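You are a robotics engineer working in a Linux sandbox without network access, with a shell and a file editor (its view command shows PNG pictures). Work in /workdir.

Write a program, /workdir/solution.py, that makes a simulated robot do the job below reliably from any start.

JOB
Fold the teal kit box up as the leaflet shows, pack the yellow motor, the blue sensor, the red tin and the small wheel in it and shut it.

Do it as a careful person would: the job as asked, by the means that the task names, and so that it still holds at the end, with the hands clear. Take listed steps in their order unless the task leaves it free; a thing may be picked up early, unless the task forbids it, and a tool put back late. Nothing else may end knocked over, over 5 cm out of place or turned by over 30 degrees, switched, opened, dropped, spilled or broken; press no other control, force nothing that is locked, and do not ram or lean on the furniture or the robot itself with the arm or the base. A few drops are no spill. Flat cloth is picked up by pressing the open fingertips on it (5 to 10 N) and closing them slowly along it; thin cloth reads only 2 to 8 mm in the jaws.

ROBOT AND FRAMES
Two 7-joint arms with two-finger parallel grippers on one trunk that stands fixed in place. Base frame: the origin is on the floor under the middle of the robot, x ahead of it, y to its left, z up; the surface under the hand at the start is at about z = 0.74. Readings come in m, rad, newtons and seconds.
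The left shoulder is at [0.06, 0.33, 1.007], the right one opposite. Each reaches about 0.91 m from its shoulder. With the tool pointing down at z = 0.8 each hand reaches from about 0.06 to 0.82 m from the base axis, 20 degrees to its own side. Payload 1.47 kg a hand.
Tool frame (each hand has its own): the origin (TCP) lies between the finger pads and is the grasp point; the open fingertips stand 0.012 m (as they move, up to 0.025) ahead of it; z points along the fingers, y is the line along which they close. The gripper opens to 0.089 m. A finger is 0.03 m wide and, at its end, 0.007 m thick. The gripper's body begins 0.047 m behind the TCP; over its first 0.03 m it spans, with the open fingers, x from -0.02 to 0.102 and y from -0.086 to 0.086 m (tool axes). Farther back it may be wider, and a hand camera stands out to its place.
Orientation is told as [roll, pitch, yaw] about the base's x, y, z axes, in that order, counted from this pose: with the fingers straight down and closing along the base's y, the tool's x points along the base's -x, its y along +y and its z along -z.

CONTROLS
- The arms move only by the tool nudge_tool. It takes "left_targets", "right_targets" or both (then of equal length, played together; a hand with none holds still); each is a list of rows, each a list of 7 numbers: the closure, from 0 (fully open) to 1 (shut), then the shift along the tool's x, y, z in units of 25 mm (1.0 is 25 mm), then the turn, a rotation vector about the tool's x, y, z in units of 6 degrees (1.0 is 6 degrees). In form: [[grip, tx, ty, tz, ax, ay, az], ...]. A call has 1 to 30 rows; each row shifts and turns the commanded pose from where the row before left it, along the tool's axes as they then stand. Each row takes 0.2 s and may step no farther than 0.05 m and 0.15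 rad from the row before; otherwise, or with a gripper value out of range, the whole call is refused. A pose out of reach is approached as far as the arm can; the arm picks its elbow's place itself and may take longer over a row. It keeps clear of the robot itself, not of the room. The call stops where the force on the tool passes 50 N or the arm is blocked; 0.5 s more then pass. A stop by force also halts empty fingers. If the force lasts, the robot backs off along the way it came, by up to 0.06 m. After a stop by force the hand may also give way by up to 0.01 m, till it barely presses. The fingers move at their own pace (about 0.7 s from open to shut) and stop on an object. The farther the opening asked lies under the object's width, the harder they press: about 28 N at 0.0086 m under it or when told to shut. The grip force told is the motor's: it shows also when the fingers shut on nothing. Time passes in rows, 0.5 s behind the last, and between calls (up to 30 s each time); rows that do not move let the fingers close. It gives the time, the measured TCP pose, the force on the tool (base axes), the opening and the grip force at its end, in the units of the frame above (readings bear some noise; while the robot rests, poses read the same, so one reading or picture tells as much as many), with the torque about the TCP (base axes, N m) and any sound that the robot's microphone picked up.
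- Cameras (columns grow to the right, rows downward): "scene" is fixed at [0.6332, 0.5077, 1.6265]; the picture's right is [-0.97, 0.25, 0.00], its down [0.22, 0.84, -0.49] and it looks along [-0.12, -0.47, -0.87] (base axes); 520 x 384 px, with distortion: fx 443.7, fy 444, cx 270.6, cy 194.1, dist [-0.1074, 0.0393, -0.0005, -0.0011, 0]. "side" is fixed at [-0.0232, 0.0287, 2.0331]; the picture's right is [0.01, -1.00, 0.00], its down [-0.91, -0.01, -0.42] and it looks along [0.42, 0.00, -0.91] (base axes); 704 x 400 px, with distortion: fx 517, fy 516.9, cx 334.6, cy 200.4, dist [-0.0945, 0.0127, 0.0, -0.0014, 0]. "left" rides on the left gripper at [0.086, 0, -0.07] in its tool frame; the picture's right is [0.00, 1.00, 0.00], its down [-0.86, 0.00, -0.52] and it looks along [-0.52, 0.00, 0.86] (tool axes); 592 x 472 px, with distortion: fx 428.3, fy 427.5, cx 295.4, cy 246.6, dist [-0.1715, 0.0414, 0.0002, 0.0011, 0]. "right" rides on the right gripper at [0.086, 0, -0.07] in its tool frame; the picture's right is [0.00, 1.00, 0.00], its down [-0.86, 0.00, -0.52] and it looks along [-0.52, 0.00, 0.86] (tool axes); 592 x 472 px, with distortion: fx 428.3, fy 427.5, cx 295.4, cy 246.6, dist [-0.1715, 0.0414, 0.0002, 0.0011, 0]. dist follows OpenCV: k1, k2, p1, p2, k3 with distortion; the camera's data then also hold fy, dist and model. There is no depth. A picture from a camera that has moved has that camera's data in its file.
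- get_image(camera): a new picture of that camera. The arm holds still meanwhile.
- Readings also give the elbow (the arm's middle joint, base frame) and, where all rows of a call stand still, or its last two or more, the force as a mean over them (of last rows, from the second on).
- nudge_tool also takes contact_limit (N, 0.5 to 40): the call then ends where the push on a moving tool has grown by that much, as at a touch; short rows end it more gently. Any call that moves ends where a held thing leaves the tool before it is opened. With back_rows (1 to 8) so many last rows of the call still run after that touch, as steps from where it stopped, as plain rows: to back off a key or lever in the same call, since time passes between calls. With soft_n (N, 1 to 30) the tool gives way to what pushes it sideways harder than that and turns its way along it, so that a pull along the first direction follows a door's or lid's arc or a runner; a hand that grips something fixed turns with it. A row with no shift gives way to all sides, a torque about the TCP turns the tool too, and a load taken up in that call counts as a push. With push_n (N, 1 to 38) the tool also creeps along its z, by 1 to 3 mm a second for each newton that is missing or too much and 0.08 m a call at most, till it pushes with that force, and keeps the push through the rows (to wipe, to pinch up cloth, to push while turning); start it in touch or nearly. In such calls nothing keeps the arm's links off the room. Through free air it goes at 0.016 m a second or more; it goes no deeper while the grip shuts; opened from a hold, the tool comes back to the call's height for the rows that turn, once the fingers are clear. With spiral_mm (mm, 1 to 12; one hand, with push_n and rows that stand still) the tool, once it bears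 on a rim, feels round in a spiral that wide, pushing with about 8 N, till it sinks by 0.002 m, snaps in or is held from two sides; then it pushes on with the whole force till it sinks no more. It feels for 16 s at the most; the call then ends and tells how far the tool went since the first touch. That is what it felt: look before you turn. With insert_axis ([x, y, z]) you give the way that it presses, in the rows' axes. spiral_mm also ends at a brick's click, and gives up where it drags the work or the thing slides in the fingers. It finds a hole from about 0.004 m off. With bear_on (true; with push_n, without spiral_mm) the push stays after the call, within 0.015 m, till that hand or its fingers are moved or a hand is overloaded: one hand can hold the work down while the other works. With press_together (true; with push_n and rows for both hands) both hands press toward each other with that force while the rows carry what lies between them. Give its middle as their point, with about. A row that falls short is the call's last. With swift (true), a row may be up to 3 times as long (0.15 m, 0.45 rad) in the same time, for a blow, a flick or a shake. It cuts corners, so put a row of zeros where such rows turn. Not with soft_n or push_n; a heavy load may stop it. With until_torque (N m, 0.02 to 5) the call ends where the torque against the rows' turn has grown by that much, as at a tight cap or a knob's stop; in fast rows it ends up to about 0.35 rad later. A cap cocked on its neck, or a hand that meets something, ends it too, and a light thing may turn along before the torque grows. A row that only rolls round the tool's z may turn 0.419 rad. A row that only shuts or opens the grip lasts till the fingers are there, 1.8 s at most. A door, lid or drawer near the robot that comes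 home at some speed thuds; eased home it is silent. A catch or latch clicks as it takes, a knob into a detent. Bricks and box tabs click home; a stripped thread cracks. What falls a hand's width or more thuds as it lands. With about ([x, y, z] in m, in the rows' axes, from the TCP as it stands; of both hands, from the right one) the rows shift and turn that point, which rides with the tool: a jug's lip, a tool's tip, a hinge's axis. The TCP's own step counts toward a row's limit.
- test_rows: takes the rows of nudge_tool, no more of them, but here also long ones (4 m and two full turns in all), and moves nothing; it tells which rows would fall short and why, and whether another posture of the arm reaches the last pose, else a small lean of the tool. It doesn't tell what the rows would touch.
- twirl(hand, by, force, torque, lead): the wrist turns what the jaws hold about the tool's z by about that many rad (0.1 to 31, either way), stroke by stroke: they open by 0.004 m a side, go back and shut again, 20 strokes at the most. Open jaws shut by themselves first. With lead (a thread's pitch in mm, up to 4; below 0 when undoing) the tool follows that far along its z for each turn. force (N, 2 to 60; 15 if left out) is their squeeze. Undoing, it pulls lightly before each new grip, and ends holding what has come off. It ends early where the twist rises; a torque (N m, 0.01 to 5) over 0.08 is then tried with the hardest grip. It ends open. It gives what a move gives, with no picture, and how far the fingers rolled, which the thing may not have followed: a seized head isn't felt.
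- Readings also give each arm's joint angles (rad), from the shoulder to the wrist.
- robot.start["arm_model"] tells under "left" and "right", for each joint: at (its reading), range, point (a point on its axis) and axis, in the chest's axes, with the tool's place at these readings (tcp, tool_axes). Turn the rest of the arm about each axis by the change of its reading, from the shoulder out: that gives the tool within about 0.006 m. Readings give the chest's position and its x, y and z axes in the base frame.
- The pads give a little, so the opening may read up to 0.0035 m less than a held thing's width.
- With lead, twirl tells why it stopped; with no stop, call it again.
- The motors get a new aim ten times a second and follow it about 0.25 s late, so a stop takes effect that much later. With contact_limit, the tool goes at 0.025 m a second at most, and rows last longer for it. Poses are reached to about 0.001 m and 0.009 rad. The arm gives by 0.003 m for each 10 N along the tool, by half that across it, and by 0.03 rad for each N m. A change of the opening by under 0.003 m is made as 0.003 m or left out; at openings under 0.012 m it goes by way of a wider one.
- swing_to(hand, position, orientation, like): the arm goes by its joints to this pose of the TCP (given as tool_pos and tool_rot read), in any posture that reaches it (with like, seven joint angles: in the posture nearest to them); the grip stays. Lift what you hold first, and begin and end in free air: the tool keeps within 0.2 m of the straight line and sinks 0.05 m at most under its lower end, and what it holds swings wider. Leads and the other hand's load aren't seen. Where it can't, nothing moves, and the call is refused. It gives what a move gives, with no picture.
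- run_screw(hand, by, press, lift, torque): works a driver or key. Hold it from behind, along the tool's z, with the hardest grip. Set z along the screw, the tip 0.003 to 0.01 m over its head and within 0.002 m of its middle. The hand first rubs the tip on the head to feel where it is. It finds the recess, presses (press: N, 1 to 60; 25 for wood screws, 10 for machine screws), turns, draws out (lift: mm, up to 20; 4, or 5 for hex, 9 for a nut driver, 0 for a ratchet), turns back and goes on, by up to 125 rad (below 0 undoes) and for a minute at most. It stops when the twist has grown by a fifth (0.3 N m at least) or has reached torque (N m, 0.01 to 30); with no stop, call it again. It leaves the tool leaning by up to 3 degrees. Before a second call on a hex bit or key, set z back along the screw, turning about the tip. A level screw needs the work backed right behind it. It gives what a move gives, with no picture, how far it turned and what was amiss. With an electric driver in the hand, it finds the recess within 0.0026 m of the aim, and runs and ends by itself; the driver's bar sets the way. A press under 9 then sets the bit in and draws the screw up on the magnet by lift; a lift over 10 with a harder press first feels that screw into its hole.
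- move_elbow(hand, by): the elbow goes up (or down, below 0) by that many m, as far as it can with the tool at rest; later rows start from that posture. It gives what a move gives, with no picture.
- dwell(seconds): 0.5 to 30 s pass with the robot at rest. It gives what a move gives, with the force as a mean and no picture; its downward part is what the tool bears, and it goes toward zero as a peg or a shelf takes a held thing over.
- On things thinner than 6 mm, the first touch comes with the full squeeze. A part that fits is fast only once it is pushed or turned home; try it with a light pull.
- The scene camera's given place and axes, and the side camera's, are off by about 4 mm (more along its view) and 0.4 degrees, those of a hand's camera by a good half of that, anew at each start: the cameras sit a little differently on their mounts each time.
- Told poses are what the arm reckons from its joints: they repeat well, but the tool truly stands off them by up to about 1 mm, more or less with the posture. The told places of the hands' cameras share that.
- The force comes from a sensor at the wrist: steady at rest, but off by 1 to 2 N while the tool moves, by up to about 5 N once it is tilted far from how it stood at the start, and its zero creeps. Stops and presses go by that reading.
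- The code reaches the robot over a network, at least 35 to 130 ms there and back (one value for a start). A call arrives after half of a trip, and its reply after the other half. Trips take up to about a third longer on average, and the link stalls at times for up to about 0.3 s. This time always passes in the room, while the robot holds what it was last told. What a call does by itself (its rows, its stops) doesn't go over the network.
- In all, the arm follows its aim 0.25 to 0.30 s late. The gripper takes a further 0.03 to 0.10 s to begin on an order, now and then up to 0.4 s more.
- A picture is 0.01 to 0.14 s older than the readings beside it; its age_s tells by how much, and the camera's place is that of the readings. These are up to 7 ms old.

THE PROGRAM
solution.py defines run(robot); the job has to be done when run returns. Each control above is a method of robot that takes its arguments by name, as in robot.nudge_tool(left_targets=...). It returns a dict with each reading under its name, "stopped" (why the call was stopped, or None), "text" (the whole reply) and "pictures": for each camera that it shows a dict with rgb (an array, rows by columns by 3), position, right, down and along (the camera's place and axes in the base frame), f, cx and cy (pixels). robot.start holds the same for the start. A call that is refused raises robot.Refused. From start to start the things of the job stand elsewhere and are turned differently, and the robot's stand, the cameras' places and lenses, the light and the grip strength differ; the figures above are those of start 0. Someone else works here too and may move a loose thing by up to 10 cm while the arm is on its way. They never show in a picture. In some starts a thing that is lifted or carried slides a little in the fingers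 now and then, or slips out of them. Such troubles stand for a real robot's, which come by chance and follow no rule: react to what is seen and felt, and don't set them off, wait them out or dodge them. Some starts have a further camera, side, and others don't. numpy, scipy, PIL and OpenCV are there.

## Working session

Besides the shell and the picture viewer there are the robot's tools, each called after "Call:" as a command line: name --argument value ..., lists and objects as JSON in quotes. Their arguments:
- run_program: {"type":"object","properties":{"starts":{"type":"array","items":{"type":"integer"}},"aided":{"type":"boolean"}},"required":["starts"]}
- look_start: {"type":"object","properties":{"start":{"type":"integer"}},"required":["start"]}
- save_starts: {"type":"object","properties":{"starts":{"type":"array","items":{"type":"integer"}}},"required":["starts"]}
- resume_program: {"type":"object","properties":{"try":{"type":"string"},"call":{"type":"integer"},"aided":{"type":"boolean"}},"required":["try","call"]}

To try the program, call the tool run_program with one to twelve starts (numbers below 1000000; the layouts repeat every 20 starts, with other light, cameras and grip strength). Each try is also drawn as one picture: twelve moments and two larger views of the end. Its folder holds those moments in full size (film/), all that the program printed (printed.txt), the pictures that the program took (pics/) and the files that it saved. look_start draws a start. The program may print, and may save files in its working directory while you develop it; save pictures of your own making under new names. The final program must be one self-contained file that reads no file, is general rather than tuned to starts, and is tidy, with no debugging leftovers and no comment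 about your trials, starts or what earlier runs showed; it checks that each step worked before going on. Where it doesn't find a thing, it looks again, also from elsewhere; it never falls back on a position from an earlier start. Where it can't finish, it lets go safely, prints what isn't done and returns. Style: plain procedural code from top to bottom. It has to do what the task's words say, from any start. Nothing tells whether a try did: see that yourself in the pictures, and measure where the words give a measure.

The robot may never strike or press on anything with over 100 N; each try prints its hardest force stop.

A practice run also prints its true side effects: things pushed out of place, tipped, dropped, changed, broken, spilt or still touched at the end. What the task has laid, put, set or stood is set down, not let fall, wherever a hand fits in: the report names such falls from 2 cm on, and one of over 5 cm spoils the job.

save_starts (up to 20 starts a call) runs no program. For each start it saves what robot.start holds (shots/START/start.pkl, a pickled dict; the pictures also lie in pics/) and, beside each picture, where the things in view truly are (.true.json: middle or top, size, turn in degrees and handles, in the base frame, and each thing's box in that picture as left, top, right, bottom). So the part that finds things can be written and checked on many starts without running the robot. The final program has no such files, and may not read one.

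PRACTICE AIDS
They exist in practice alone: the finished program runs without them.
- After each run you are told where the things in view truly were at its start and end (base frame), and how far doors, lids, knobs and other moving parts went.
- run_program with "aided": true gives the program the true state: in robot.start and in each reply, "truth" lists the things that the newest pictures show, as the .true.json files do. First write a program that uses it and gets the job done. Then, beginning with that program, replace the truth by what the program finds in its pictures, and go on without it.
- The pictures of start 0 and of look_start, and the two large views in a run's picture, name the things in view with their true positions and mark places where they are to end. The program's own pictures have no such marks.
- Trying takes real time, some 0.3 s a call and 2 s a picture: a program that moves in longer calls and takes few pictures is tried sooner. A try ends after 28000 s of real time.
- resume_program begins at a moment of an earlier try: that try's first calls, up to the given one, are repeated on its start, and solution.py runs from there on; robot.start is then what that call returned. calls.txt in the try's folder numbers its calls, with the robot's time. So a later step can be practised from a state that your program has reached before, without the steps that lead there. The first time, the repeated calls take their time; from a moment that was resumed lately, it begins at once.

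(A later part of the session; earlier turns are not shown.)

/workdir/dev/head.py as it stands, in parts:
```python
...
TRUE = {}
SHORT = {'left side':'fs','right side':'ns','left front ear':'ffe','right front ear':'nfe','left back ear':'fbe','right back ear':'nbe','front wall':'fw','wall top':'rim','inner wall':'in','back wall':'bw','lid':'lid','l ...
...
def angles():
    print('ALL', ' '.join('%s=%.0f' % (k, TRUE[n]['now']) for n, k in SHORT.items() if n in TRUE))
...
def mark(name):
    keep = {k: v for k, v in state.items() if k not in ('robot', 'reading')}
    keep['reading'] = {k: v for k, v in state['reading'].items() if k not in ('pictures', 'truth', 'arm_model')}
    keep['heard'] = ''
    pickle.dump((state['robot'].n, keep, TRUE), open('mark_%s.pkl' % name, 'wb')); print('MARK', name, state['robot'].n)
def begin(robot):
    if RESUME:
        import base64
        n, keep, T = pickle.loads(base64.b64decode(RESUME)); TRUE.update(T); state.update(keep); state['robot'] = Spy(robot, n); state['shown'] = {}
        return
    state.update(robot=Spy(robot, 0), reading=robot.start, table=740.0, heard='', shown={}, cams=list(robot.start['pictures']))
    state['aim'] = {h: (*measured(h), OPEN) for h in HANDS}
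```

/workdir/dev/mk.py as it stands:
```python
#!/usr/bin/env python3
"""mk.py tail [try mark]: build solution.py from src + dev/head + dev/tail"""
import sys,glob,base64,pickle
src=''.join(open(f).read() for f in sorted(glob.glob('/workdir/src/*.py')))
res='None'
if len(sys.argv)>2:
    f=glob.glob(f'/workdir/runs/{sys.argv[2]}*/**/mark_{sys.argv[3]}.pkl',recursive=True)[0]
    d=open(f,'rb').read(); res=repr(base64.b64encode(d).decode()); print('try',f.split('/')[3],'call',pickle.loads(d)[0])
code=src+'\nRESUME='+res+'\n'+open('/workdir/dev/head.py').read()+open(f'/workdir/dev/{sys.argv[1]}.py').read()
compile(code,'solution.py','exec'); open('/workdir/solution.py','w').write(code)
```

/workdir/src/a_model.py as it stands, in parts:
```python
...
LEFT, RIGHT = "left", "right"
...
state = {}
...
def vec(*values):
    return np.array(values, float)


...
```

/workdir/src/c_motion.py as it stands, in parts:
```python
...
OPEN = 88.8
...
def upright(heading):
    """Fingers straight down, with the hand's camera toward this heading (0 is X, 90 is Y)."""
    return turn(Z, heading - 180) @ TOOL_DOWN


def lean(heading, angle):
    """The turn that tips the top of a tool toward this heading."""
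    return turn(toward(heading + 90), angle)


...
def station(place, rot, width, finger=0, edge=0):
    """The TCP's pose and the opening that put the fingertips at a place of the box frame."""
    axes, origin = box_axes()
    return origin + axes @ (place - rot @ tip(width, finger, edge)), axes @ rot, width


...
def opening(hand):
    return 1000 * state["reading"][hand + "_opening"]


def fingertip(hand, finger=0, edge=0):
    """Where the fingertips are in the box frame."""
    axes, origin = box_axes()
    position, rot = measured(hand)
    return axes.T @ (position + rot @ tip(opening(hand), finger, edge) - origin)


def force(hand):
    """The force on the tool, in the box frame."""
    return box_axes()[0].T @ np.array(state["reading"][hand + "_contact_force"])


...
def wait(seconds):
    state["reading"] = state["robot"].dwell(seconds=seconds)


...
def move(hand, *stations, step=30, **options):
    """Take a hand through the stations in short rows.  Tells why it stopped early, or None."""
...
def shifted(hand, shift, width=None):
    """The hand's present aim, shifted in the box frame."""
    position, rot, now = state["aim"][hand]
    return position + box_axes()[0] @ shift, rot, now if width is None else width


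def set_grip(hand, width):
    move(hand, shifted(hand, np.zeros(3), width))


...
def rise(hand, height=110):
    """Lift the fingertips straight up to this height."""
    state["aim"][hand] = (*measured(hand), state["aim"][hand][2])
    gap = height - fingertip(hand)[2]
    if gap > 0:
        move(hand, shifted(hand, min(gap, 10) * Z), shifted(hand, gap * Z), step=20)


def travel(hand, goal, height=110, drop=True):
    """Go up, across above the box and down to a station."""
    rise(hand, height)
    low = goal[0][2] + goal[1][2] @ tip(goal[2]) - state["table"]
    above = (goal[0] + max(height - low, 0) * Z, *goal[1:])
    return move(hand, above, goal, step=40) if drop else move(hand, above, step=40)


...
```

Call:
run_program --starts '[0]' --aided true

```text
start 0: the program ran to its end; ended at 291 s after 139 calls; force stops 0; side effects: kit box is still touched; picture: runs/029_start0/film.png
truly, at the start (base frame, m): teal kit box middle [0.513, -0.012, 0.741], turned 161.0 degrees; yellow motor middle [0.362, 0.253, 0.749], turned -110.0 degrees; teal kit box inside top [0.512, -0.014, 0.743], turned 161.0 degrees; blue sensor middle [0.461, 0.3, 0.749], turned -99.0 degrees; red tin middle [0.535, 0.246, 0.749], turned -95.0 degrees; small wheel middle [0.648, 0.285, 0.749], turned -108.0 degrees; teal kit box back wall middle [0.477, -0.114, 0.741], turned to -0.0 degrees (shut 90.0, open 0.0); teal kit box right back ear middle [0.363, -0.073, 0.741], turned to 0.0 degrees (shut 90.0, open 0.0); teal kit box lid middle [0.443, -0.211, 0.741], turned to 0.0 degrees (shut 90.0, open 0.0); teal kit box right side middle [0.399, 0.028, 0.741], turned to 0.0 degrees (shut 90.0, open 0.0); teal kit box right lid wing middle [0.338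, -0.178, 0.741], turned to 0.0 degrees (shut 90.0, open 0.0); teal kit box left back ear middle [0.591, -0.153, 0.741], turned to 0.0 degrees (shut 90.0, open 0.0); teal kit box left side middle [0.627, -0.052, 0.741], turned to 0.0 degrees (shut 90.0, open 0.0); teal kit box left lid wing middle [0.545, -0.251, 0.741], turned to 0.0 degrees (shut 90.0, open 0.0); teal kit box front wall middle [0.549, 0.09, 0.741], turned to -0.0 degrees (shut 90.0, open 0.0); teal kit box lid flap middle [0.41, -0.304, 0.741], turned to 0.0 degrees (shut 90.0, open 0.0)
truly, at the end (base frame, m): teal kit box middle [0.462, -0.097, 0.741], turned 179.0 degrees; yellow motor middle [0.362, 0.253, 0.749], turned -110.0 degrees; teal kit box inside top [0.462, -0.099, 0.743], turned 179.0 degrees; blue sensor middle [0.461, 0.3, 0.749], turned -99.0 degrees; red tin middle [0.535, 0.246, 0.749], turned -95.0 degrees; small wheel middle [0.648, 0.285, 0.749], turned -108.0 degrees; teal kit box back wall middle [0.461, -0.206, 0.742], turned to 0.5 degrees (shut 90.0, open 0.0); teal kit box inner wall middle [0.463, -0.005, 0.802], turned to 74.1 degrees (shut 90.0, open 0.0); teal kit box wall top middle [0.464, 0.018, 0.787], turned to 27.0 degrees (shut 90.0, open 0.0); teal kit box right side middle [0.367, -0.096, 0.768], turned to 88.0 degrees (shut 90.0, open 0.0); teal kit box left side middle [0.556, -0.099, 0.768], turned to 91.0 degrees (shut 90.0, open 0.0); teal kit box right back ear middle [0.359, -0.203, 0.768], turned to -13.1 degrees (shut 90.0, open 0.0); teal kit box front wall middle [0.464, 0.001, 0.762], turned to 51.7 degrees (shut 90.0, open 0.0); teal kit box left back ear middle [0.567, -0.204, 0.768], turned to -25.6 degrees (shut 90.0, open 0.0); teal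 kit box right front ear middle [0.398, -0.018, 0.769], turned to 88.8 degrees (shut 90.0, open 0.0); teal kit box left front ear middle [0.527, -0.02, 0.767], turned to 89.4 degrees (shut 90.0, open 0.0)
truly, parts that move: teal kit box back wall turns from 90 (shut) to 0 (open) degrees: -0 at the start, -0.1 to 0.5 on the way, 0.5 at the end; teal kit box right back ear turns from 90 (shut) to 0 (open) degrees: 0 at the start, -27.9 to 0.1 on the way, -13.1 at the end; teal kit box lid turns from 90 (shut) to 0 (open) degrees: 0 at the start, -0.4 to 0 on the way, -0.4 at the end; teal kit box right side turns from 90 (shut) to 0 (open) degrees: 0 at the start, 0 to 146.8 on the way, 88 at the end; teal kit box right lid wing turns from 90 (shut) to 0 (open) degrees: 0 at the start, 0 to 0 on the way, -0 at the end; teal kit box left back ear turns from 90 (shut) to 0 (open) degrees: 0 at the start, -48.9 to 0.2 on the way, -25.6 at the end; teal kit box left side turns from 90 (shut) to 0 (open) degrees: 0 at the start, 0 to 151.9 on the way, 91 at the end; teal kit box left lid wing turns from 90 (shut) to 0 (open) degrees: 0 at the start, 0 to 0.1 on the way, 0.1 at the end
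nbe=-20
24 over 156 1.4 l[-57.2  35.   22. ] F[-7.7  1.2  7.8] o90 d(5,-2,-1) ns=146 nfe=-26 nbe=-26
26 over 157 -0.0 l[-56.7  35.1  21.1] F[-8.3  1.1  8.2] o90 d(5,-3,-1) nfe=-28 nbe=-28
27 over l[-56.5  35.   21. ] F[-8.   0.9  8. ] o90 d(5,-3,-1)
29 rest d(5,-3,-1) ns=88 nfe=-13 nbe=-13
MARK near 41
59 lift27 r-16.1 r[138.  -36.6  24.9] F[14.2 -1.   4. ] o89 d(-2,-1,-1) fs=28
62 over 147 13.0 r[ 61.8 -34.7  29.3] F[ 3.3 -0.5  5.2] o90 d(-2,-1,-1) fs=138 ffe=-7 fbe=-7
64 over 153 9.4 r[ 61.  -34.6  26.5] F[ 4.6 -0.9  5.9] o90 d(-2,-1,-1) fs=141 ffe=-13 fbe=-13
66 over 159 5.4 r[ 60.  -34.6  23.8] F[ 6.1 -0.3  7.1] o90 d(-2,-1,-1) fs=145 ffe=-23 fbe=-23
68 over 163 2.8 r[ 59.9 -34.5  21.7] F[ 5.7 -0.6  8.5] o90 d(-2,-1,-1) fs=147 ffe=-28 fbe=-28
70 over 165 1.5 r[ 60.1 -34.6  20.4] F[ 6.1 -0.8  9.3] o90 d(-2,-1,-1) ffe=-32 fbe=-32
72 over 166 0.2 r[ 59.6 -34.6  19.8] F[ 5.7 -0.7  8.7] o90 d(-2,-1,-1) fs=149 ffe=-38 fbe=-38
73 over r[ 58.1 -34.5  18.2] F[ 4.3 -0.6  7.1] o90 d(-2,-1,-1) fs=152 ffe=-49 fbe=-49
75 rest d(-2,-1,-1) fs=91 ffe=-26 fbe=-26
MARK far 77
86 ear l[-63.8  47.6  14.3] F[0.9 0.5 0.4] o0 d(0,-0,0) ns=82 nfe=156
89 rest d(0,-0,0) nfe=89
93 ear l[65.2 47.5 14.3] F[-0.7 -0.1  0.4] o0 d(0,-0,0) fs=84 ffe=158
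96 rest d(0,-0,0) ffe=90
MARK ears 97
100 square l[-94.4  44.9  45.1] F[-0.9 -0.5  0.2] o89 d(0,-0,0) ns=90
102 rest d(1,-0,0) ns=88
104 square l[93.8 45.  44.4] F[0.8 0.1 0.2] o89 d(1,-0,0) fs=92
106 rest d(1,-0,0)
MARK square 107
118 lift27 r-12.4 l[  1.4 187.3  18.2] F[-1.1 16.   3.2] o89 d(0,-2,-0) rim=10 in=10
120 wall l[ 0.6 57.4 92.1] F[1.2 1.8 0.9] o89 d(0,-2,-0) fw=78 in=50
121 rest d(0,-2,-0) fw=36 rim=1 in=28
MARK raised 123
125 wall l[ 0.3 65.2 92.2] F[0.4 1.4 0. ] o50 d(0,0,0) fw=86 rim=5 in=37
126 roll l[ 0.3 47.4 76.2] F[1.  0.2 3.3] o48 d(0,0,0) fw=90 rim=10 in=57
127 roll l[ 1.1 50.6 67.2] F[ 1.7 -0.2  3.7] o46 d(0,0,0) fw=86 rim=13 in=72
128 roll l[ 1.1 48.6 55.4] F[ 1.4 -0.6  2.9] o43 d(0,0,0) fw=88 in=89
129 roll l[ 0.7 50.4 41.7] F[ 1.2 -0.7  3.1] o40 d(0,0,0) fw=90 in=111
130 roll l[-0.  56.2 30. ] F[ 0.5 -2.6  2.8] o30 d(0,0,0) rim=11 in=132
131 roll l[-0.1 61.4 24.6] F[-2.6 -1.6  9.5] o22 d(0,0,0) rim=18 in=136
132 roll l[-0.1 66.5 21.2] F[-2.2 -3.5  9.9] o17 d(0,0,0) ns=90 rim=33 in=132
134 pinch l[ 0.1 78.8 17.6] F[-0.4  0.1  4.2] o9 d(0,0,0) rim=56 in=123
ALL fs=91 ns=90 ffe=90 nfe=90 fbe=-26 nbe=-13 fw=91 rim=56 in=123 bw=0 lid=-0 flap=0 fwi=0 nwi=-0
MARK pinch 134
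138 free d(-0,0,-0) ns=88 fw=52 rim=27 in=74
```

```bash
cd /workdir && cat > dev/t3.py <<'E'
def A(tag):
    print(tag, fingertip(LEFT), force(LEFT), 'o%.1f' % opening(LEFT), 'g%.0f' % state['reading']['left_gripper_force'], ' '.join('%s=%.1f' % (SHORT[n], TRUE[n]['now']) for n in ('front wall', 'wall top', 'inner wall', 'right front ear', 'right side') if n in TRUE), TRUE['inner wall']['n'])
def run(robot):
    begin(robot)
    A('0'); wait(10); A('10s'); wait(20); A('30s')
    for k in range(4):
        move(LEFT, shifted(LEFT, -3 * Z), step=1); A('down')
    wait(10); A('wait')
    for a in (4, -4, 4, -4, 0):
        p, r, w = state['aim'][LEFT]
        move(LEFT, station(vec(0, 78.85, 5), lean(90, a) @ upright(0), 0), step=1); A('rock%d' % a)
    state['robot'].get_image(camera='left'); A('end')
E
python3 dev/mk.py t3 029 pinch
```

```text
try 029_start0 call 134
```

Call:
resume_program --try "029_start0" --call 134 --aided true

```text
start 0: the program ran to its end; ended at 338 s after 13 calls; force stops 0; side effects: kit box is still touched; kit box front is still touched; kit box inner is still touched; picture: runs/030_start0/film.png
truly, at the start (base frame, m): teal kit box middle [0.513, -0.012, 0.741], turned 161.0 degrees; yellow motor middle [0.362, 0.253, 0.749], turned -110.0 degrees; teal kit box inside top [0.512, -0.014, 0.743], turned 161.0 degrees; blue sensor middle [0.461, 0.3, 0.749], turned -99.0 degrees; red tin middle [0.535, 0.246, 0.749], turned -95.0 degrees; small wheel middle [0.648, 0.285, 0.749], turned -108.0 degrees; teal kit box back wall middle [0.477, -0.114, 0.741], turned to -0.0 degrees (shut 90.0, open 0.0); teal kit box right back ear middle [0.363, -0.073, 0.741], turned to 0.0 degrees (shut 90.0,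 open 0.0); teal kit box lid middle [0.443, -0.211, 0.741], turned to 0.0 degrees (shut 90.0, open 0.0); teal kit box right side middle [0.399, 0.028, 0.741], turned to 0.0 degrees (shut 90.0, open 0.0); teal kit box right lid wing middle [0.338, -0.178, 0.741], turned to 0.0 degrees (shut 90.0, open 0.0); teal kit box left back ear middle [0.591, -0.153, 0.741], turned to 0.0 degrees (shut 90.0, open 0.0); teal kit box left side middle [0.627, -0.052, 0.741], turned to 0.0 degrees (shut 90.0, open 0.0); teal kit box left lid wing middle [0.545, -0.251, 0.741], turned to 0.0 degrees (shut 90.0, open 0.0); teal kit box front wall middle [0.549, 0.09, 0.741], turned to -0.0 degrees (shut 90.0, open 0.0); teal kit box lid flap middle [0.41, -0.304, 0.741], turned to 0.0 degrees (shut 90.0, open 0.0)
truly, at the end (base frame, m): teal kit box middle [0.463, -0.098, 0.741], turned 179.0 degrees; yellow motor middle [0.362, 0.253, 0.749], turned -110.0 degrees; teal kit box inside top [0.463, -0.1, 0.743], turned 179.0 degrees; blue sensor middle [0.461, 0.3, 0.749], turned -99.0 degrees; red tin middle [0.535, 0.246, 0.749], turned -95.0 degrees; small wheel middle [0.648, 0.285, 0.749], turned -108.0 degrees; teal kit box inner wall middle [0.464, -0.023, 0.772], turned to 119.0 degrees (shut 90.0, open 0.0); teal kit box front wall middle [0.464, -0.017, 0.768], turned to 90.5 degrees (shut 90.0, open 0.0); teal kit box wall top middle [0.464, -0.02, 0.796], turned to 60.5 degrees (shut 90.0, open 0.0); teal kit box back wall middle [0.461, -0.206, 0.742], turned to 0.4 degrees (shut 90.0, open 0.0); teal kit box left front ear middle [0.528, -0.021, 0.767], turned to 90.0 degrees (shut 90.0, open 0.0); teal kit box right front ear middle [0.399, -0.019, 0.768], turned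 to 90.0 degrees (shut 90.0, open 0.0); teal kit box right side middle [0.369, -0.096, 0.768], turned to 89.9 degrees (shut 90.0, open 0.0); teal kit box left side middle [0.556, -0.099, 0.768], turned to 91.3 degrees (shut 90.0, open 0.0); teal kit box right back ear middle [0.36, -0.203, 0.768], turned to -13.1 degrees (shut 90.0, open 0.0); teal kit box left back ear middle [0.567, -0.204, 0.768], turned to -25.5 degrees (shut 90.0, open 0.0)
truly, parts that move: teal kit box back wall turns from 90 (shut) to 0 (open) degrees: -0 at the start, -0.1 to 0.4 on the way, 0.4 at the end; teal kit box right back ear turns from 90 (shut) to 0 (open) degrees: 0 at the start, -27.9 to 0.1 on the way, -13.1 at the end; teal kit box lid turns from 90 (shut) to 0 (open) degrees: 0 at the start, -0.4 to 0 on the way, -0.4 at the end; teal kit box right side turns from 90 (shut) to 0 (open) degrees: 0 at the start, 0 to 146.8 on the way, 89.9 at the end; teal kit box right lid wing turns from 90 (shut) to 0 (open) degrees: 0 at the start, 0 to 0 on the way, -0 at the end; teal kit box left back ear turns from 90 (shut) to 0 (open) degrees: 0 at the start, -48.9 to 0.2 on the way, -25.5 at the end; teal kit box left side turns from 90 (shut) to 0 (open) degrees: 0 at the start, 0 to 151.9 on the way, 91.3 at the end; teal kit box left lid wing turns from 90 (shut) to 0 (open) degrees: 0 at the start, 0 to 0.1 on the way, 0.1 at the end
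0 [ 0.1 78.8 17.6] [-0.4  0.1  4.2] o9.2 g24 fw=90.6 rim=55.6 in=123.3 nfe=90.0 ns=89.9 134
10s [ 0.1 78.9 17.4] [-0.3 -0.1  3. ] o9.2 g24 fw=90.5 rim=59.6 in=119.9 nfe=90.0 ns=89.9 135
30s [ 0.1 78.9 17.2] [0.6 1.4 3.4] o9.2 g24 fw=90.5 rim=59.8 in=119.7 nfe=90.0 ns=89.9 136
down [ 0.1 78.9 17.2] [-0.7  2.6  8.5] o9.2 g24 fw=90.5 rim=59.9 in=119.6 nfe=90.0 ns=89.9 137
down [ 0.1 78.9 17.2] [-3.1  4.4 13.6] o9.2 g24 fw=90.5 rim=59.9 in=119.6 nfe=90.0 ns=89.9 138
down [ 0.1 78.8 17.1] [-5.5  6.6 19.9] o9.2 g24 fw=90.5 rim=60.0 in=119.5 nfe=90.0 ns=89.9 139
down [ 0.2 78.7 17.1] [-7.9  8.7 25.6] o9.2 g24 fw=90.5 rim=60.1 in=119.4 nfe=90.0 ns=89.9 140
wait [ 0.7 78.5 16.9] [-6.6  8.  24.5] o9.2 g24 fw=90.5 rim=60.6 in=119.0 nfe=90.0 ns=89.9 141
rock4 [ 0.7 77.8 16.4] [-5.4  4.  23.4] o10.8 g28 fw=90.4 rim=60.5 in=119.0 nfe=89.9 ns=89.9 142
rock-4 [ 1.  78.7 15.9] [-6.4  9.3 23.4] o10.0 g26 fw=90.5 rim=60.5 in=119.0 nfe=90.0 ns=89.9 143
rock4 [ 1.  77.9 15.2] [-4.   2.7 20.9] o10.4 g28 fw=90.4 rim=60.4 in=119.1 nfe=89.9 ns=89.9 144
rock-4 [ 1.3 78.7 14.8] [-5.5  9.  22.2] o10.0 g27 fw=90.5 rim=60.5 in=119.0 nfe=90.0 ns=89.9 145
rock0 [ 1.4 78.5 14.5] [-4.3  6.2 20.5] o9.2 g24 fw=90.5 rim=60.5 in=119.0 nfe=90.0 ns=89.9 146
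end [ 1.4 78.5 14.5] [-4.3  6.2 20.5] o9.2 g24 fw=90.5 rim=60.5 in=119.0 nfe=90.0 ns=89.9 147
```

```bash
cd /workdir && grep -h "pinch l\[-9" runs/*/printed.txt | head -3; cat > dev/t3.py <<'E'
def A(tag):
    print(tag, 'L', force(LEFT), 'o%.1f' % opening(LEFT), 'R', fingertip(RIGHT), force(RIGHT), ' '.join('%s=%.1f' % (SHORT[n], TRUE[n]['now']) for n in ('front wall', 'wall top', 'inner wall', 'right front ear', 'right side') if n in TRUE), TRUE['inner wall']['n'])
def run(robot):
    begin(robot)
    rot = lean(180, 15) @ upright(-90)
    travel(RIGHT, station(vec(-70, -20, 90), rot, 0), 90)
    move(RIGHT, station(vec(-70, 77, 80), rot, 0))
    move(RIGHT, station(vec(-70, 77, 50), rot, 0), step=2, contact_limit=3); A('touch')
    set_grip(LEFT, 14); A('loose')
    for k in range(8):
        if force(RIGHT)[2] > 38: break
        move(RIGHT, shifted(RIGHT, -3 * Z), step=1); A('down')
    wait(5); A('wait')
    set_grip(LEFT, 0); A('shut')
    set_grip(LEFT, 30); set_grip(LEFT, 30); A('open')
    rise(LEFT); rise(RIGHT); A('free')
    travel(RIGHT, station(vec(0, -200, 130), upright(-90), 0))
    move(LEFT, station(vec(0, 60, 150), upright(-80), OPEN)); state['robot'].get_image(camera='left'); angles()
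E
python3 dev/mk.py t3 029 pinch
```

```text
24 pinch l[-94.   -0.2  29.8] F[-0.2 -0.2 -0.1] o3 d(0,0,0) ns=90
try 029_start0 call 134
```

Call:
resume_program --try "029_start0" --call 134 --aided true

```text
start 0: the program ran to its end; ended at 321 s after 23 calls; force stops 0; side effects: none; picture: runs/031_start0/film.png
truly, at the start (base frame, m): teal kit box middle [0.513, -0.012, 0.741], turned 161.0 degrees; yellow motor middle [0.362, 0.253, 0.749], turned -110.0 degrees; teal kit box inside top [0.512, -0.014, 0.743], turned 161.0 degrees; blue sensor middle [0.461, 0.3, 0.749], turned -99.0 degrees; red tin middle [0.535, 0.246, 0.749], turned -95.0 degrees; small wheel middle [0.648, 0.285, 0.749], turned -108.0 degrees; teal kit box back wall middle [0.477, -0.114, 0.741], turned to -0.0 degrees (shut 90.0, open 0.0); teal kit box right back ear middle [0.363, -0.073, 0.741], turned to 0.0 degrees (shut 90.0, open 0.0); teal kit box lid middle [0.443, -0.211, 0.741], turned to 0.0 degrees (shut 90.0, open 0.0); teal kit box right side middle [0.399, 0.028, 0.741], turned to 0.0 degrees (shut 90.0, open 0.0); teal kit box right lid wing middle [0.338, -0.178, 0.741], turned to 0.0 degrees (shut 90.0, open 0.0); teal kit box left back ear middle [0.591, -0.153, 0.741], turned to 0.0 degrees (shut 90.0, open 0.0); teal kit box left side middle [0.627, -0.052, 0.741], turned to 0.0 degrees (shut 90.0, open 0.0); teal kit box left lid wing middle [0.545, -0.251, 0.741], turned to 0.0 degrees (shut 90.0, open 0.0); teal kit box front wall middle [0.549, 0.09, 0.741], turned to -0.0 degrees (shut 90.0, open 0.0); teal kit box lid flap middle [0.41, -0.304, 0.741], turned to 0.0 degrees (shut 90.0, open 0.0)
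truly, at the end (base frame, m): teal kit box middle [0.465, -0.083, 0.741], turned 179.0 degrees; yellow motor middle [0.362, 0.253, 0.749], turned -110.0 degrees; teal kit box inside top [0.465, -0.085, 0.743], turned 179.0 degrees; blue sensor middle [0.461, 0.3, 0.749], turned -99.0 degrees; red tin middle [0.535, 0.246, 0.749], turned -95.0 degrees; small wheel middle [0.648, 0.285, 0.749], turned -108.0 degrees; teal kit box inner wall middle [0.467, 0.008, 0.8], turned to 74.2 degrees (shut 90.0, open 0.0); teal kit box wall top middle [0.467, 0.032, 0.787], turned to 32.2 degrees (shut 90.0, open 0.0); teal kit box front wall middle [0.467, 0.015, 0.763], turned to 52.1 degrees (shut 90.0, open 0.0); teal kit box right front ear middle [0.401, -0.003, 0.769], turned to 88.8 degrees (shut 90.0, open 0.0); teal kit box lid middle [0.462, -0.294, 0.741], turned to 0.0 degrees (shut 90.0, open 0.0); teal kit box left front ear middle [0.531, -0.005, 0.767], turned to 89.2 degrees (shut 90.0, open 0.0); teal kit box right side middle [0.37, -0.081, 0.768], turned to 88.0 degrees (shut 90.0, open 0.0); teal kit box left side middle [0.559, -0.084, 0.768], turned to 91.1 degrees (shut 90.0, open 0.0); teal kit box lid flap middle [0.46, -0.393, 0.742], turned to 0.0 degrees (shut 90.0, open 0.0); teal kit box back wall middle [0.463, -0.191, 0.741], turned to -0.0 degrees (shut 90.0, open 0.0)
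truly, parts that move: teal kit box back wall turns from 90 (shut) to 0 (open) degrees: -0 at the start, -1.2 to 0.4 on the way, -0 at the end; teal kit box right back ear turns from 90 (shut) to 0 (open) degrees: 0 at the start, -13.1 to 0 on the way, -13.1 at the end; teal kit box lid turns from 90 (shut) to 0 (open) degrees: 0 at the start, 0 to 0 on the way, 0 at the end; teal kit box right side turns from 90 (shut) to 0 (open) degrees: 0 at the start, 0 to 91.8 on the way, 88 at the end; teal kit box right lid wing turns from 90 (shut) to 0 (open) degrees: 0 at the start, 0 to 0 on the way, 0 at the end; teal kit box left back ear turns from 90 (shut) to 0 (open) degrees: 0 at the start, -25.6 to 0 on the way, -25.5 at the end; teal kit box left side turns from 90 (shut) to 0 (open) degrees: 0 at the start, 0 to 91.3 on the way, 91.1 at the end; teal kit box left lid wing turns from 90 (shut) to 0 (open) degrees: 0 at the start, 0 to 0 on the way, 0 at the end
  |137 right hand out of reach, approached as far as the arm can: row 4 (row 4: the arm would meet the other arm; short by 0.009 m and 0.0 rad)
touch L [-0.1  1.6  1.7] o9.2 R [-79.   65.2  61.1] [-0.1 -2.6  0.9] fw=90.5 rim=59.2 in=120.3 nfe=90.0 ns=89.9 138
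loose L [1.  2.  0.5] o14.9 R [-78.4  66.   61.2] [-0.6 -3.3  1. ] fw=90.1 rim=51.1 in=119.4 nfe=89.7 ns=89.9 139
down L [ 1.4  2.7 -0.1] o14.9 R [-78.2  66.6  59.9] [-0.2 -4.   3.2] fw=90.1 rim=50.8 in=120.1 nfe=89.7 ns=89.9 140
down L [ 1.3  2.8 -1.7] o14.9 R [-78.6  66.4  55.8] [-0.4 -3.7  2.6] fw=90.1 rim=50.6 in=120.3 nfe=89.7 ns=89.9 141
down L [ 1.5  2.6 -1.9] o14.9 R [-78.7  66.7  53.6] [-1.3 -3.7  3.3] fw=90.2 rim=50.4 in=120.5 nfe=89.7 ns=89.8 142
down L [ 1.2  2.9 -1.6] o14.9 R [-79.5  66.9  49.7] [-0.4 -3.4  2.5] fw=90.2 rim=50.3 in=120.6 nfe=89.7 ns=89.8 143
down L [ 1.7  2.7 -2.2] o14.9 R [-78.8  66.9  49.2] [-2.7 -4.9  9.6] fw=90.2 rim=50.2 in=120.6 nfe=89.7 ns=89.9 144
down L [ 1.8  2.7 -2. ] o14.9 R [-78.6  67.   49.1] [-3.  -7.4 15.9] fw=90.1 rim=50.1 in=120.6 nfe=89.7 ns=90.2 145
down L [ 2.1  2.8 -2.1] o14.9 R [-77.8  67.2  49. ] [ -3.6 -10.2  22.2] fw=90.1 rim=50.1 in=120.6 nfe=89.7 ns=91.1 146
down L [ 2.7  2.9 -2.1] o15.2 R [-77.1  67.2  49.1] [ -5.7 -11.1  28.7] fw=90.1 rim=50.1 in=120.6 nfe=89.7 ns=91.7 147
wait L [ 2.3  3.6 -1.9] o15.2 R [-77.   68.2  49.1] [ -3.8 -10.2  27.5] fw=90.1 rim=50.0 in=120.6 nfe=89.7 ns=91.7 148
shut L [ 1.9  6.8 -0.2] o9.6 R [-77.3  68.4  49.1] [ -3.7 -10.   28. ] fw=90.6 rim=55.9 in=123.1 nfe=90.0 ns=91.7 149
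open L [ 3.   4.  -1.9] o30.8 R [-77.   68.5  49.2] [-4.1 -9.7 27.2] fw=88.8 rim=46.9 in=112.7 nfe=89.6 ns=91.8 151
free L [-0.1 -0.3 -0.1] o30.4 R [-80.1  67.2  97.2] [ 0.3 -0.4 -0.1] fw=52.1 rim=32.2 in=74.2 nfe=88.8 ns=88.0 153
ALL fs=91 ns=88 ffe=89 nfe=89 fbe=-26 nbe=-13 fw=52 rim=32 in=74 bw=-0 lid=0 flap=0 fwi=0 nwi=-0
```

```bash
cd /workdir && python3 - <<'E'
import pickle,json,glob
n,keep,T=pickle.load(open('runs/029_start0/mark_pinch.pkl','rb'))
for k in ('teal kit box','front wall','wall top','inner wall','right front ear','lid','lid flap','left lid wing','inside'): print(T.get(k))
E
ls runs/030_start0/pics runs/031_start0/pics; cat runs/031_start0/printed.txt | tail -2
```

```text
{'name': 'teal kit box', 'centre': [0.462, -0.098, 0.741], 'size': [0.188, 0.163, 0.003], 'yaw': 179.0, 'tilt': 0, 'foot_top_z': [0.74, 0.743], 'n': 134}
{'name': 'teal kit box front wall', 'centre': [0.463, -0.016, 0.768], 'moves': 'turns', 'axis': [1.0, -0.01, 0.0], 'pivot': [0.463, -0.016, 0.741], 'now': 90.6, 'shut_open': [90.0, 0.0], 'n': 134}
{'name': 'teal kit box wall top', 'centre': [0.463, -0.019, 0.796], 'moves': 'turns', 'axis': [1.0, -0.01, 0.0], 'pivot': [0.463, -0.017, 0.794], 'now': 55.6, 'shut_open': [90.0, 0.0], 'n': 134}
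{'name': 'teal kit box inner wall', 'centre': [0.463, -0.022, 0.772], 'handles': [[0.463, -0.023, 0.754]], 'moves': 'turns', 'axis': [1.0, -0.01, 0.0], 'pivot': [0.463, -0.022, 0.798], 'now': 123.3, 'shut_open': [90.0, 0.0], 'n': 134}
{'name': 'teal kit box right front ear', 'centre': [0.399, -0.018, 0.768], 'handles': [[0.421, -0.019, 0.764]], 'moves': 'turns', 'axis': [0.0, 0.0, -1.0], 'pivot': [0.369, -0.018, 0.769], 'now': 90.0, 'shut_open': [90.0, 0.0], 'n': 134}
{'name': 'teal kit box lid', 'centre': [0.459, -0.306, 0.742], 'moves': 'turns', 'axis': [-1.0, 0.01, 0.0], 'pivot': [0.46, -0.23, 0.742], 'now': -0.4, 'shut_open': [90.0, 0.0], 'n': 108}
{'name': 'teal kit box lid flap', 'centre': [0.401, -0.306, 0.742], 'handles': [[0.395, -0.32, 0.742]], 'moves': 'turns', 'axis': [-0.94, 0.35, 0.0], 'pivot': [0.409, -0.286, 0.742], 'now': 0.0, 'shut_open': [90.0, 0.0], 'n': 37}
{'name': 'teal kit box left lid wing', 'centre': [0.568, -0.311, 0.742], 'handles': [[0.585, -0.323, 0.742]], 'moves': 'turns', 'axis': [-0.01, -1.0, 0.0], 'pivot': [0.548, -0.307, 0.742], 'now': 0.1, 'shut_open': [90.0, 0.0], 'n': 80}
{'name': 'teal kit box inside', 'top': [0.462, -0.099, 0.743], 'size': [0.161, 0.126], 'yaw': 179.0, 'n': 134}
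runs/030_start0/pics:
181_left.json
181_left.png

runs/031_start0/pics:
191_left.json
191_left.png
free L [-0.1 -0.3 -0.1] o30.4 R [-80.1  67.2  97.2] [ 0.3 -0.4 -0.1] fw=52.1 rim=32.2 in=74.2 nfe=88.8 ns=88.0 153
ALL fs=91 ns=88 ffe=89 nfe=89 fbe=-26 nbe=-13 fw=52 rim=32 in=74 bw=-0 lid=0 flap=0 fwi=0 nwi=-0
```

```bash
cd /workdir && python3 - <<'E'
import cv2,glob
a=cv2.imread(sorted(glob.glob('runs/030_start0/pics/*left.png'))[-1]); b=cv2.imread(sorted(glob.glob('runs/031_start0/pics/*left.png'))[-1])
import numpy as np
o=np.hstack([a,b]); o=(255*(o/255.)**0.6).astype('uint8'); cv2.imwrite('/tmp/v.png',o)
E
```

```text
(no output)
```

View /tmp/v.png

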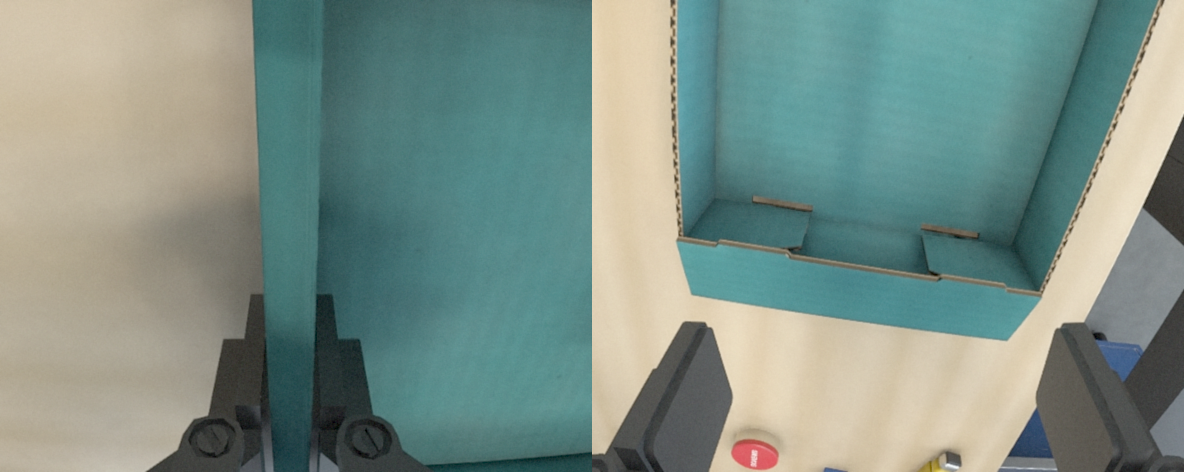

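```bash
cd /workdir && cat > dev/t3.py <<'E'
def A(tag):
    print(tag, 'L', fingertip(LEFT), force(LEFT), np.round(state['reading']['left_moment'],2).tolist(), 'o%.1f' % opening(LEFT), ' '.join('%s=%.1f' % (SHORT[n], TRUE[n]['now']) for n in ('front wall', 'wall top', 'inner wall') if n in TRUE), TRUE['inner wall']['n'])
def run(robot):
    begin(robot)
    set_grip(LEFT, 12); set_grip(LEFT, 12); A('loose')
    rot = lean(180, 55) @ upright(0)
    move(LEFT, station(vec(30, 78.85, 33), rot, 12), step=3); A('leant')
    move(LEFT, station(vec(30, 78.85, 15), rot, 12), step=2, contact_limit=5); A('touch')
    for k in range(10):
        if force(LEFT)[2] > 38: break
        move(LEFT, shifted(LEFT, -3 * Z), step=1); A('down')
    wait(5); A('wait')
    state['robot'].get_image(camera='scene')
    set_grip(LEFT, 0); A('shut')
    set_grip(LEFT, 30); set_grip(LEFT, 30); A('open')
    rise(LEFT); rise(LEFT); A('free')
    move(LEFT, station(vec(0, 100, 150), upright(-20), OPEN)); state['robot'].get_image(camera='left'); angles()
E
python3 dev/mk.py t3 029 pinch
```

```text
try 029_start0 call 134
```

Call:
resume_program --try "029_start0" --call 134 --aided true

```text
start 0: the program ran to its end; ended at 315 s after 21 calls; force stops 0; side effects: kit box is still touched; picture: runs/032_start0/film.png
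truly, at the start (base frame, m): teal kit box middle [0.513, -0.012, 0.741], turned 161.0 degrees; yellow motor middle [0.362, 0.253, 0.749], turned -110.0 degrees; teal kit box inside top [0.512, -0.014, 0.743], turned 161.0 degrees; blue sensor middle [0.461, 0.3, 0.749], turned -99.0 degrees; red tin middle [0.535, 0.246, 0.749], turned -95.0 degrees; small wheel middle [0.648, 0.285, 0.749], turned -108.0 degrees; teal kit box back wall middle [0.477, -0.114, 0.741], turned to -0.0 degrees (shut 90.0, open 0.0); teal kit box right back ear middle [0.363, -0.073, 0.741], turned to 0.0 degrees (shut 90.0, open 0.0); teal kit box lid middle [0.443, -0.211, 0.741], turned to 0.0 degrees (shut 90.0, open 0.0); teal kit box right side middle [0.399, 0.028, 0.741], turned to 0.0 degrees (shut 90.0, open 0.0); teal kit box right lid wing middle [0.338, -0.178, 0.741], turned to 0.0 degrees (shut 90.0, open 0.0); teal kit box left back ear middle [0.591, -0.153, 0.741], turned to 0.0 degrees (shut 90.0, open 0.0); teal kit box left side middle [0.627, -0.052, 0.741], turned to 0.0 degrees (shut 90.0, open 0.0); teal kit box left lid wing middle [0.545, -0.251, 0.741], turned to 0.0 degrees (shut 90.0, open 0.0); teal kit box front wall middle [0.549, 0.09, 0.741], turned to -0.0 degrees (shut 90.0, open 0.0); teal kit box lid flap middle [0.41, -0.304, 0.741], turned to 0.0 degrees (shut 90.0, open 0.0)
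truly, at the end (base frame, m): teal kit box middle [0.464, -0.098, 0.741], turned 178.0 degrees; yellow motor middle [0.362, 0.253, 0.749], turned -110.0 degrees; teal kit box inside top [0.464, -0.1, 0.743], turned 178.0 degrees; blue sensor middle [0.461, 0.3, 0.749], turned -99.0 degrees; red tin middle [0.535, 0.246, 0.749], turned -95.0 degrees; small wheel middle [0.648, 0.285, 0.749], turned -108.0 degrees; teal kit box back wall middle [0.461, -0.206, 0.742], turned to 0.5 degrees (shut 90.0, open 0.0); teal kit box inner wall middle [0.466, -0.007, 0.801], turned to 74.2 degrees (shut 90.0, open 0.0); teal kit box right side middle [0.369, -0.095, 0.768], turned to 88.0 degrees (shut 90.0, open 0.0); teal kit box left side middle [0.558, -0.1, 0.768], turned to 91.0 degrees (shut 90.0, open 0.0); teal kit box right back ear middle [0.36, -0.202, 0.768], turned to -13.1 degrees (shut 90.0, open 0.0); teal kit box wall top middle [0.467, 0.017, 0.787], turned to 30.2 degrees (shut 90.0, open 0.0); teal kit box left back ear middle [0.567, -0.205, 0.768], turned to -25.5 degrees (shut 90.0, open 0.0); teal kit box front wall middle [0.467, 0.0, 0.763], turned to 52.1 degrees (shut 90.0, open 0.0); teal kit box right front ear middle [0.401, -0.017, 0.769], turned to 88.8 degrees (shut 90.0, open 0.0); teal kit box left front ear middle [0.53, -0.021, 0.767], turned to 89.6 degrees (shut 90.0, open 0.0)
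truly, parts that move: teal kit box back wall turns from 90 (shut) to 0 (open) degrees: -0 at the start, -0 to 0.6 on the way, 0.5 at the end; teal kit box right back ear turns from 90 (shut) to 0 (open) degrees: 0 at the start, -13.1 to 0 on the way, -13.1 at the end; teal kit box lid turns from 90 (shut) to 0 (open) degrees: 0 at the start, 0 to 0 on the way, 0 at the end; teal kit box right side turns from 90 (shut) to 0 (open) degrees: 0 at the start, 0 to 90.1 on the way, 88 at the end; teal kit box right lid wing turns from 90 (shut) to 0 (open) degrees: 0 at the start, 0 to 0 on the way, 0 at the end; teal kit box left back ear turns from 90 (shut) to 0 (open) degrees: 0 at the start, -25.6 to 0 on the way, -25.5 at the end; teal kit box left side turns from 90 (shut) to 0 (open) degrees: 0 at the start, 0 to 91.2 on the way, 91 at the end; teal kit box left lid wing turns from 90 (shut) to 0 (open) degrees: 0 at the start, 0 to 0 on the way, 0 at the end
loose L [-0.7 77.2 18. ] [ 0.9 -3.4  0.4] [-0.03, -0.04, 0.01] o12.8 fw=90.5 rim=50.9 in=122.8 136
leant L [26.2 76.7 34.9] [-9.8 -0.5  9.9] [0.0, 0.57, 0.13] o13.6 fw=90.4 rim=47.2 in=123.9 137
touch L [25.9 76.8 35.1] [-3.8 -1.   2.2] [-0.04, 0.29, 0.03] o13.2 fw=90.4 rim=47.0 in=124.2 138
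down L [26.2 76.7 34.7] [-5.5  0.7  9.2] [-0.01, 0.35, 0.0] o13.6 fw=90.5 rim=47.0 in=124.2 139
down L [26.4 76.8 33.6] [-6.7  1.7 13.7] [0.05, 0.69, -0.04] o13.6 fw=90.5 rim=47.0 in=124.2 140
down L [26.2 76.7 32.2] [-8.   2.8 17.9] [0.09, 1.01, -0.02] o13.6 fw=90.5 rim=47.2 in=124.1 141
down L [26.2 76.5 31. ] [-9.2  4.  21.8] [0.14, 1.33, -0.03] o13.6 fw=90.5 rim=47.4 in=124.0 142
down L [26.1 76.3 29.7] [-10.1   5.4  26.7] [0.19, 1.73, -0.04] o13.6 fw=90.5 rim=47.6 in=123.9 143
down L [25.9 76.4 28.6] [-10.5   6.9  30.9] [0.23, 2.12, -0.04] o14.0 fw=90.5 rim=47.9 in=123.7 144
down L [25.7 76.3 27.6] [-11.8   8.4  36.3] [0.28, 2.38, -0.05] o14.0 fw=90.5 rim=48.1 in=123.3 145
down L [25.6 76.  27. ] [-13.1   9.8  41.1] [0.34, 2.59, -0.08] o14.0 fw=90.5 rim=48.5 in=122.8 146
wait L [26.2 75.5 27. ] [-11.6   7.7  39.8] [0.32, 2.44, -0.07] o14.4 fw=90.4 rim=49.4 in=121.9 147
shut L [26.3 78.  26.7] [-14.6  10.4  43. ] [0.88, 2.68, 0.32] o10.0 fw=90.5 rim=55.3 in=122.6 149
open L [26.  74.7 25.8] [-9.2  6.9 37.4] [0.0, 2.95, -0.29] o29.6 fw=90.5 rim=57.8 in=105.3 151
free L [ 20.2  74.5 110.2] [-1.6 -0.   1.6] [-0.03, -0.01, 0.02] o29.6 fw=52.1 rim=30.2 in=74.2 153
ALL fs=91 ns=88 ffe=90 nfe=89 fbe=-26 nbe=-13 fw=52 rim=30 in=74 bw=0 lid=-0 flap=0 fwi=0 nwi=-0
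```

```bash
cd /workdir && cat > dev/t3.py <<'E'
def A(tag):
    print(tag, 'L', force(LEFT), 'o%.1f' % opening(LEFT), 'R', fingertip(RIGHT), force(RIGHT), ' '.join('%s=%.1f' % (SHORT[n], TRUE[n]['now']) for n in ('front wall', 'wall top', 'inner wall') if n in TRUE), TRUE['inner wall']['n'])
def run(robot):
    begin(robot)
    set_grip(LEFT, 16); set_grip(LEFT, 16)
    rot = lean(0, 10) @ upright(0)
    move(LEFT, station(vec(55, 78.6, 12), rot, 16), step=5); move(LEFT, station(vec(55, 78.6, 12), rot, 0)); set_grip(LEFT, 0); A('shut')
    rot = lean(180, 20) @ upright(-90)
    travel(RIGHT, station(vec(-60, -20, 90), rot, 0), 90)
    move(RIGHT, station(vec(-60, 77, 80), rot, 0))
    move(RIGHT, station(vec(-60, 77, 50), rot, 0), step=2, contact_limit=3); A('touch')
    for k in range(10):
        if force(RIGHT)[2] > 41: break
        move(RIGHT, shifted(RIGHT, -3 * Z), step=1); A('down')
    wait(5); A('wait')
    for k in range(3):
        move(LEFT, shifted(LEFT, -4 * Z), step=1); A('Ldown')
    wait(5); A('wait'); mark('pressed')
    set_grip(LEFT, 30); set_grip(LEFT, 30); A('open')
    wait(5); A('wait')
    rise(LEFT); rise(RIGHT); A('free')
    angles()
E
python3 dev/mk.py t3 029 pinch
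```

```text
try 029_start0 call 134
```

Call:
resume_program --try "029_start0" --call 134 --aided true

```text
start 0: the program ran to its end; ended at 335 s after 27 calls; force stops 0; side effects: none; picture: runs/033_start0/film.png
truly, at the start (base frame, m): teal kit box middle [0.513, -0.012, 0.741], turned 161.0 degrees; yellow motor middle [0.362, 0.253, 0.749], turned -110.0 degrees; teal kit box inside top [0.512, -0.014, 0.743], turned 161.0 degrees; blue sensor middle [0.461, 0.3, 0.749], turned -99.0 degrees; red tin middle [0.535, 0.246, 0.749], turned -95.0 degrees; small wheel middle [0.648, 0.285, 0.749], turned -108.0 degrees; teal kit box back wall middle [0.477, -0.114, 0.741], turned to -0.0 degrees (shut 90.0, open 0.0); teal kit box right back ear middle [0.363, -0.073, 0.741], turned to 0.0 degrees (shut 90.0, open 0.0); teal kit box lid middle [0.443, -0.211, 0.741], turned to 0.0 degrees (shut 90.0, open 0.0); teal kit box right side middle [0.399, 0.028, 0.741], turned to 0.0 degrees (shut 90.0, open 0.0); teal kit box right lid wing middle [0.338, -0.178, 0.741], turned to 0.0 degrees (shut 90.0, open 0.0); teal kit box left back ear middle [0.591, -0.153, 0.741], turned to 0.0 degrees (shut 90.0, open 0.0); teal kit box left side middle [0.627, -0.052, 0.741], turned to 0.0 degrees (shut 90.0, open 0.0); teal kit box left lid wing middle [0.545, -0.251, 0.741], turned to 0.0 degrees (shut 90.0, open 0.0); teal kit box front wall middle [0.549, 0.09, 0.741], turned to -0.0 degrees (shut 90.0, open 0.0); teal kit box lid flap middle [0.41, -0.304, 0.741], turned to 0.0 degrees (shut 90.0, open 0.0)
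truly, at the end (base frame, m): teal kit box middle [0.463, -0.097, 0.741], turned 179.0 degrees; yellow motor middle [0.362, 0.253, 0.749], turned -110.0 degrees; teal kit box inside top [0.463, -0.099, 0.743], turned 179.0 degrees; blue sensor middle [0.461, 0.3, 0.749], turned -99.0 degrees; red tin middle [0.535, 0.246, 0.749], turned -95.0 degrees; small wheel middle [0.648, 0.285, 0.749], turned -108.0 degrees; teal kit box right front ear middle [0.4, -0.017, 0.768], turned to 89.6 degrees (shut 90.0, open 0.0); teal kit box wall top middle [0.465, -0.019, 0.794], turned to 90.5 degrees (shut 90.0, open 0.0); teal kit box inner wall middle [0.465, -0.023, 0.768], turned to 88.7 degrees (shut 90.0, open 0.0); teal kit box front wall middle [0.465, -0.015, 0.768], turned to 89.5 degrees (shut 90.0, open 0.0); teal kit box right side middle [0.369, -0.095, 0.768], turned to 90.1 degrees (shut 90.0, open 0.0); teal kit box left side middle [0.557, -0.099, 0.768], turned to 91.3 degrees (shut 90.0, open 0.0); teal kit box right back ear middle [0.36, -0.202, 0.768], turned to -13.1 degrees (shut 90.0, open 0.0); teal kit box left back ear middle [0.567, -0.204, 0.768], turned to -25.5 degrees (shut 90.0, open 0.0); teal kit box back wall middle [0.461, -0.205, 0.741], turned to 0.0 degrees (shut 90.0, open 0.0); box leaflet middle [0.815, -0.097, 0.873], turned -96.0 degrees
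truly, parts that move: teal kit box back wall turns from 90 (shut) to 0 (open) degrees: -0 at the start, -2.1 to 0.4 on the way, 0 at the end; teal kit box right back ear turns from 90 (shut) to 0 (open) degrees: 0 at the start, -13.1 to 0 on the way, -13.1 at the end; teal kit box lid turns from 90 (shut) to 0 (open) degrees: 0 at the start, 0 to 0 on the way, 0 at the end; teal kit box right side turns from 90 (shut) to 0 (open) degrees: 0 at the start, 0 to 90.1 on the way, 90.1 at the end; teal kit box right lid wing turns from 90 (shut) to 0 (open) degrees: 0 at the start, 0 to 0 on the way, 0 at the end; teal kit box left back ear turns from 90 (shut) to 0 (open) degrees: 0 at the start, -25.6 to 0 on the way, -25.5 at the end; teal kit box left side turns from 90 (shut) to 0 (open) degrees: 0 at the start, 0 to 91.3 on the way, 91.3 at the end; teal kit box left lid wing turns from 90 (shut) to 0 (open) degrees: 0 at the start, 0 to 0 on the way, 0 at the end
shut L [-2.3 -1.2  1.1] o9.2 R [ -0.6 -46.    8.3] [-1.  -1.1 39.4] fw=90.5 rim=57.7 in=121.6 139
touch L [ 0.7 -0.1  0. ] o9.2 R [-69.2  76.   60.1] [ 0.2 -0.5  2.1] fw=90.5 rim=59.2 in=120.3 143
down L [ 1.1 -0.2  0.1] o9.2 R [-69.1  76.2  59.5] [-0.6 -1.4  5.4] fw=90.5 rim=59.3 in=120.2 144
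down L [1.8 0.2 0. ] o9.2 R [-69.   76.3  59. ] [-2.4 -2.2 11.9] fw=90.5 rim=59.5 in=120.0 145
down L [ 2.7  0.4 -0.1] o9.2 R [-68.8  76.7  59. ] [-3.9 -3.9 16.7] fw=90.5 rim=59.8 in=119.7 146
down L [3.3 0.7 0. ] o9.2 R [-68.8  77.4  58.7] [-5.9 -5.9 23.8] fw=90.5 rim=60.3 in=119.3 147
down L [3.3 1.2 0.2] o9.2 R [-68.6  77.8  58.7] [-7.8 -7.6 30.6] fw=90.5 rim=60.5 in=119.0 148
down L [3.9 1.6 0. ] o9.2 R [-68.3  78.2  58.3] [-9.6 -8.9 37.3] fw=90.4 rim=60.8 in=118.8 149
down L [4.2 2.  0. ] o9.6 R [-68.   78.8  58.2] [-10.5 -10.   40.7] fw=90.4 rim=61.1 in=118.5 150
down L [4.6 2.  0. ] o9.6 R [-67.8  79.4  58.2] [-11.6 -10.9  45.7] fw=90.4 rim=61.6 in=118.0 151
wait L [ 6.1  2.3 -0.1] o9.6 R [-66.8  80.   58.1] [-9.7 -9.1 43.7] fw=90.3 rim=64.7 in=115.1 152
Ldown L [3.9 4.6 2.7] o9.6 R [-66.7  80.   58. ] [-9.  -8.9 43. ] fw=90.2 rim=66.2 in=113.7 153
Ldown L [0.9 5.7 9.3] o9.6 R [-66.5  79.9  57.7] [-8.3 -8.6 41.8] fw=90.0 rim=69.0 in=111.0 154
  |155 heard: click, click
Ldown L [-1.3  7.4 14.4] o9.6 R [-66.3  79.6  56.5] [-6.6 -8.1 39.2] fw=90.0 rim=81.3 in=99.1 155
wait L [ 0.3  6.4 12.5] o9.6 R [-65.8  80.   56. ] [-5.2 -7.2 37.5] fw=90.0 rim=86.6 in=94.0 156
MARK pressed 156
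open L [ 0.1 -0.2  0.1] o30.4 R [-65.3  82.4  55.6] [-3.5 -2.5 34.4] fw=89.5 rim=91.5 in=88.9 158
wait L [ 0.4 -0.3  0.1] o30.4 R [-65.   82.3  55.7] [-2.5 -2.3 33.8] fw=89.5 rim=91.9 in=88.6 159
free L [ 0.6 -0.1 -0.2] o30.4 R [-68.   76.3  91.6] [ 0.7 -0.4  0. ] fw=89.5 rim=90.5 in=88.7 161
ALL fs=91 ns=90 ffe=90 nfe=90 fbe=-26 nbe=-13 fw=90 rim=90 in=89 bw=0 lid=-0 flap=0 fwi=0 nwi=-0
```

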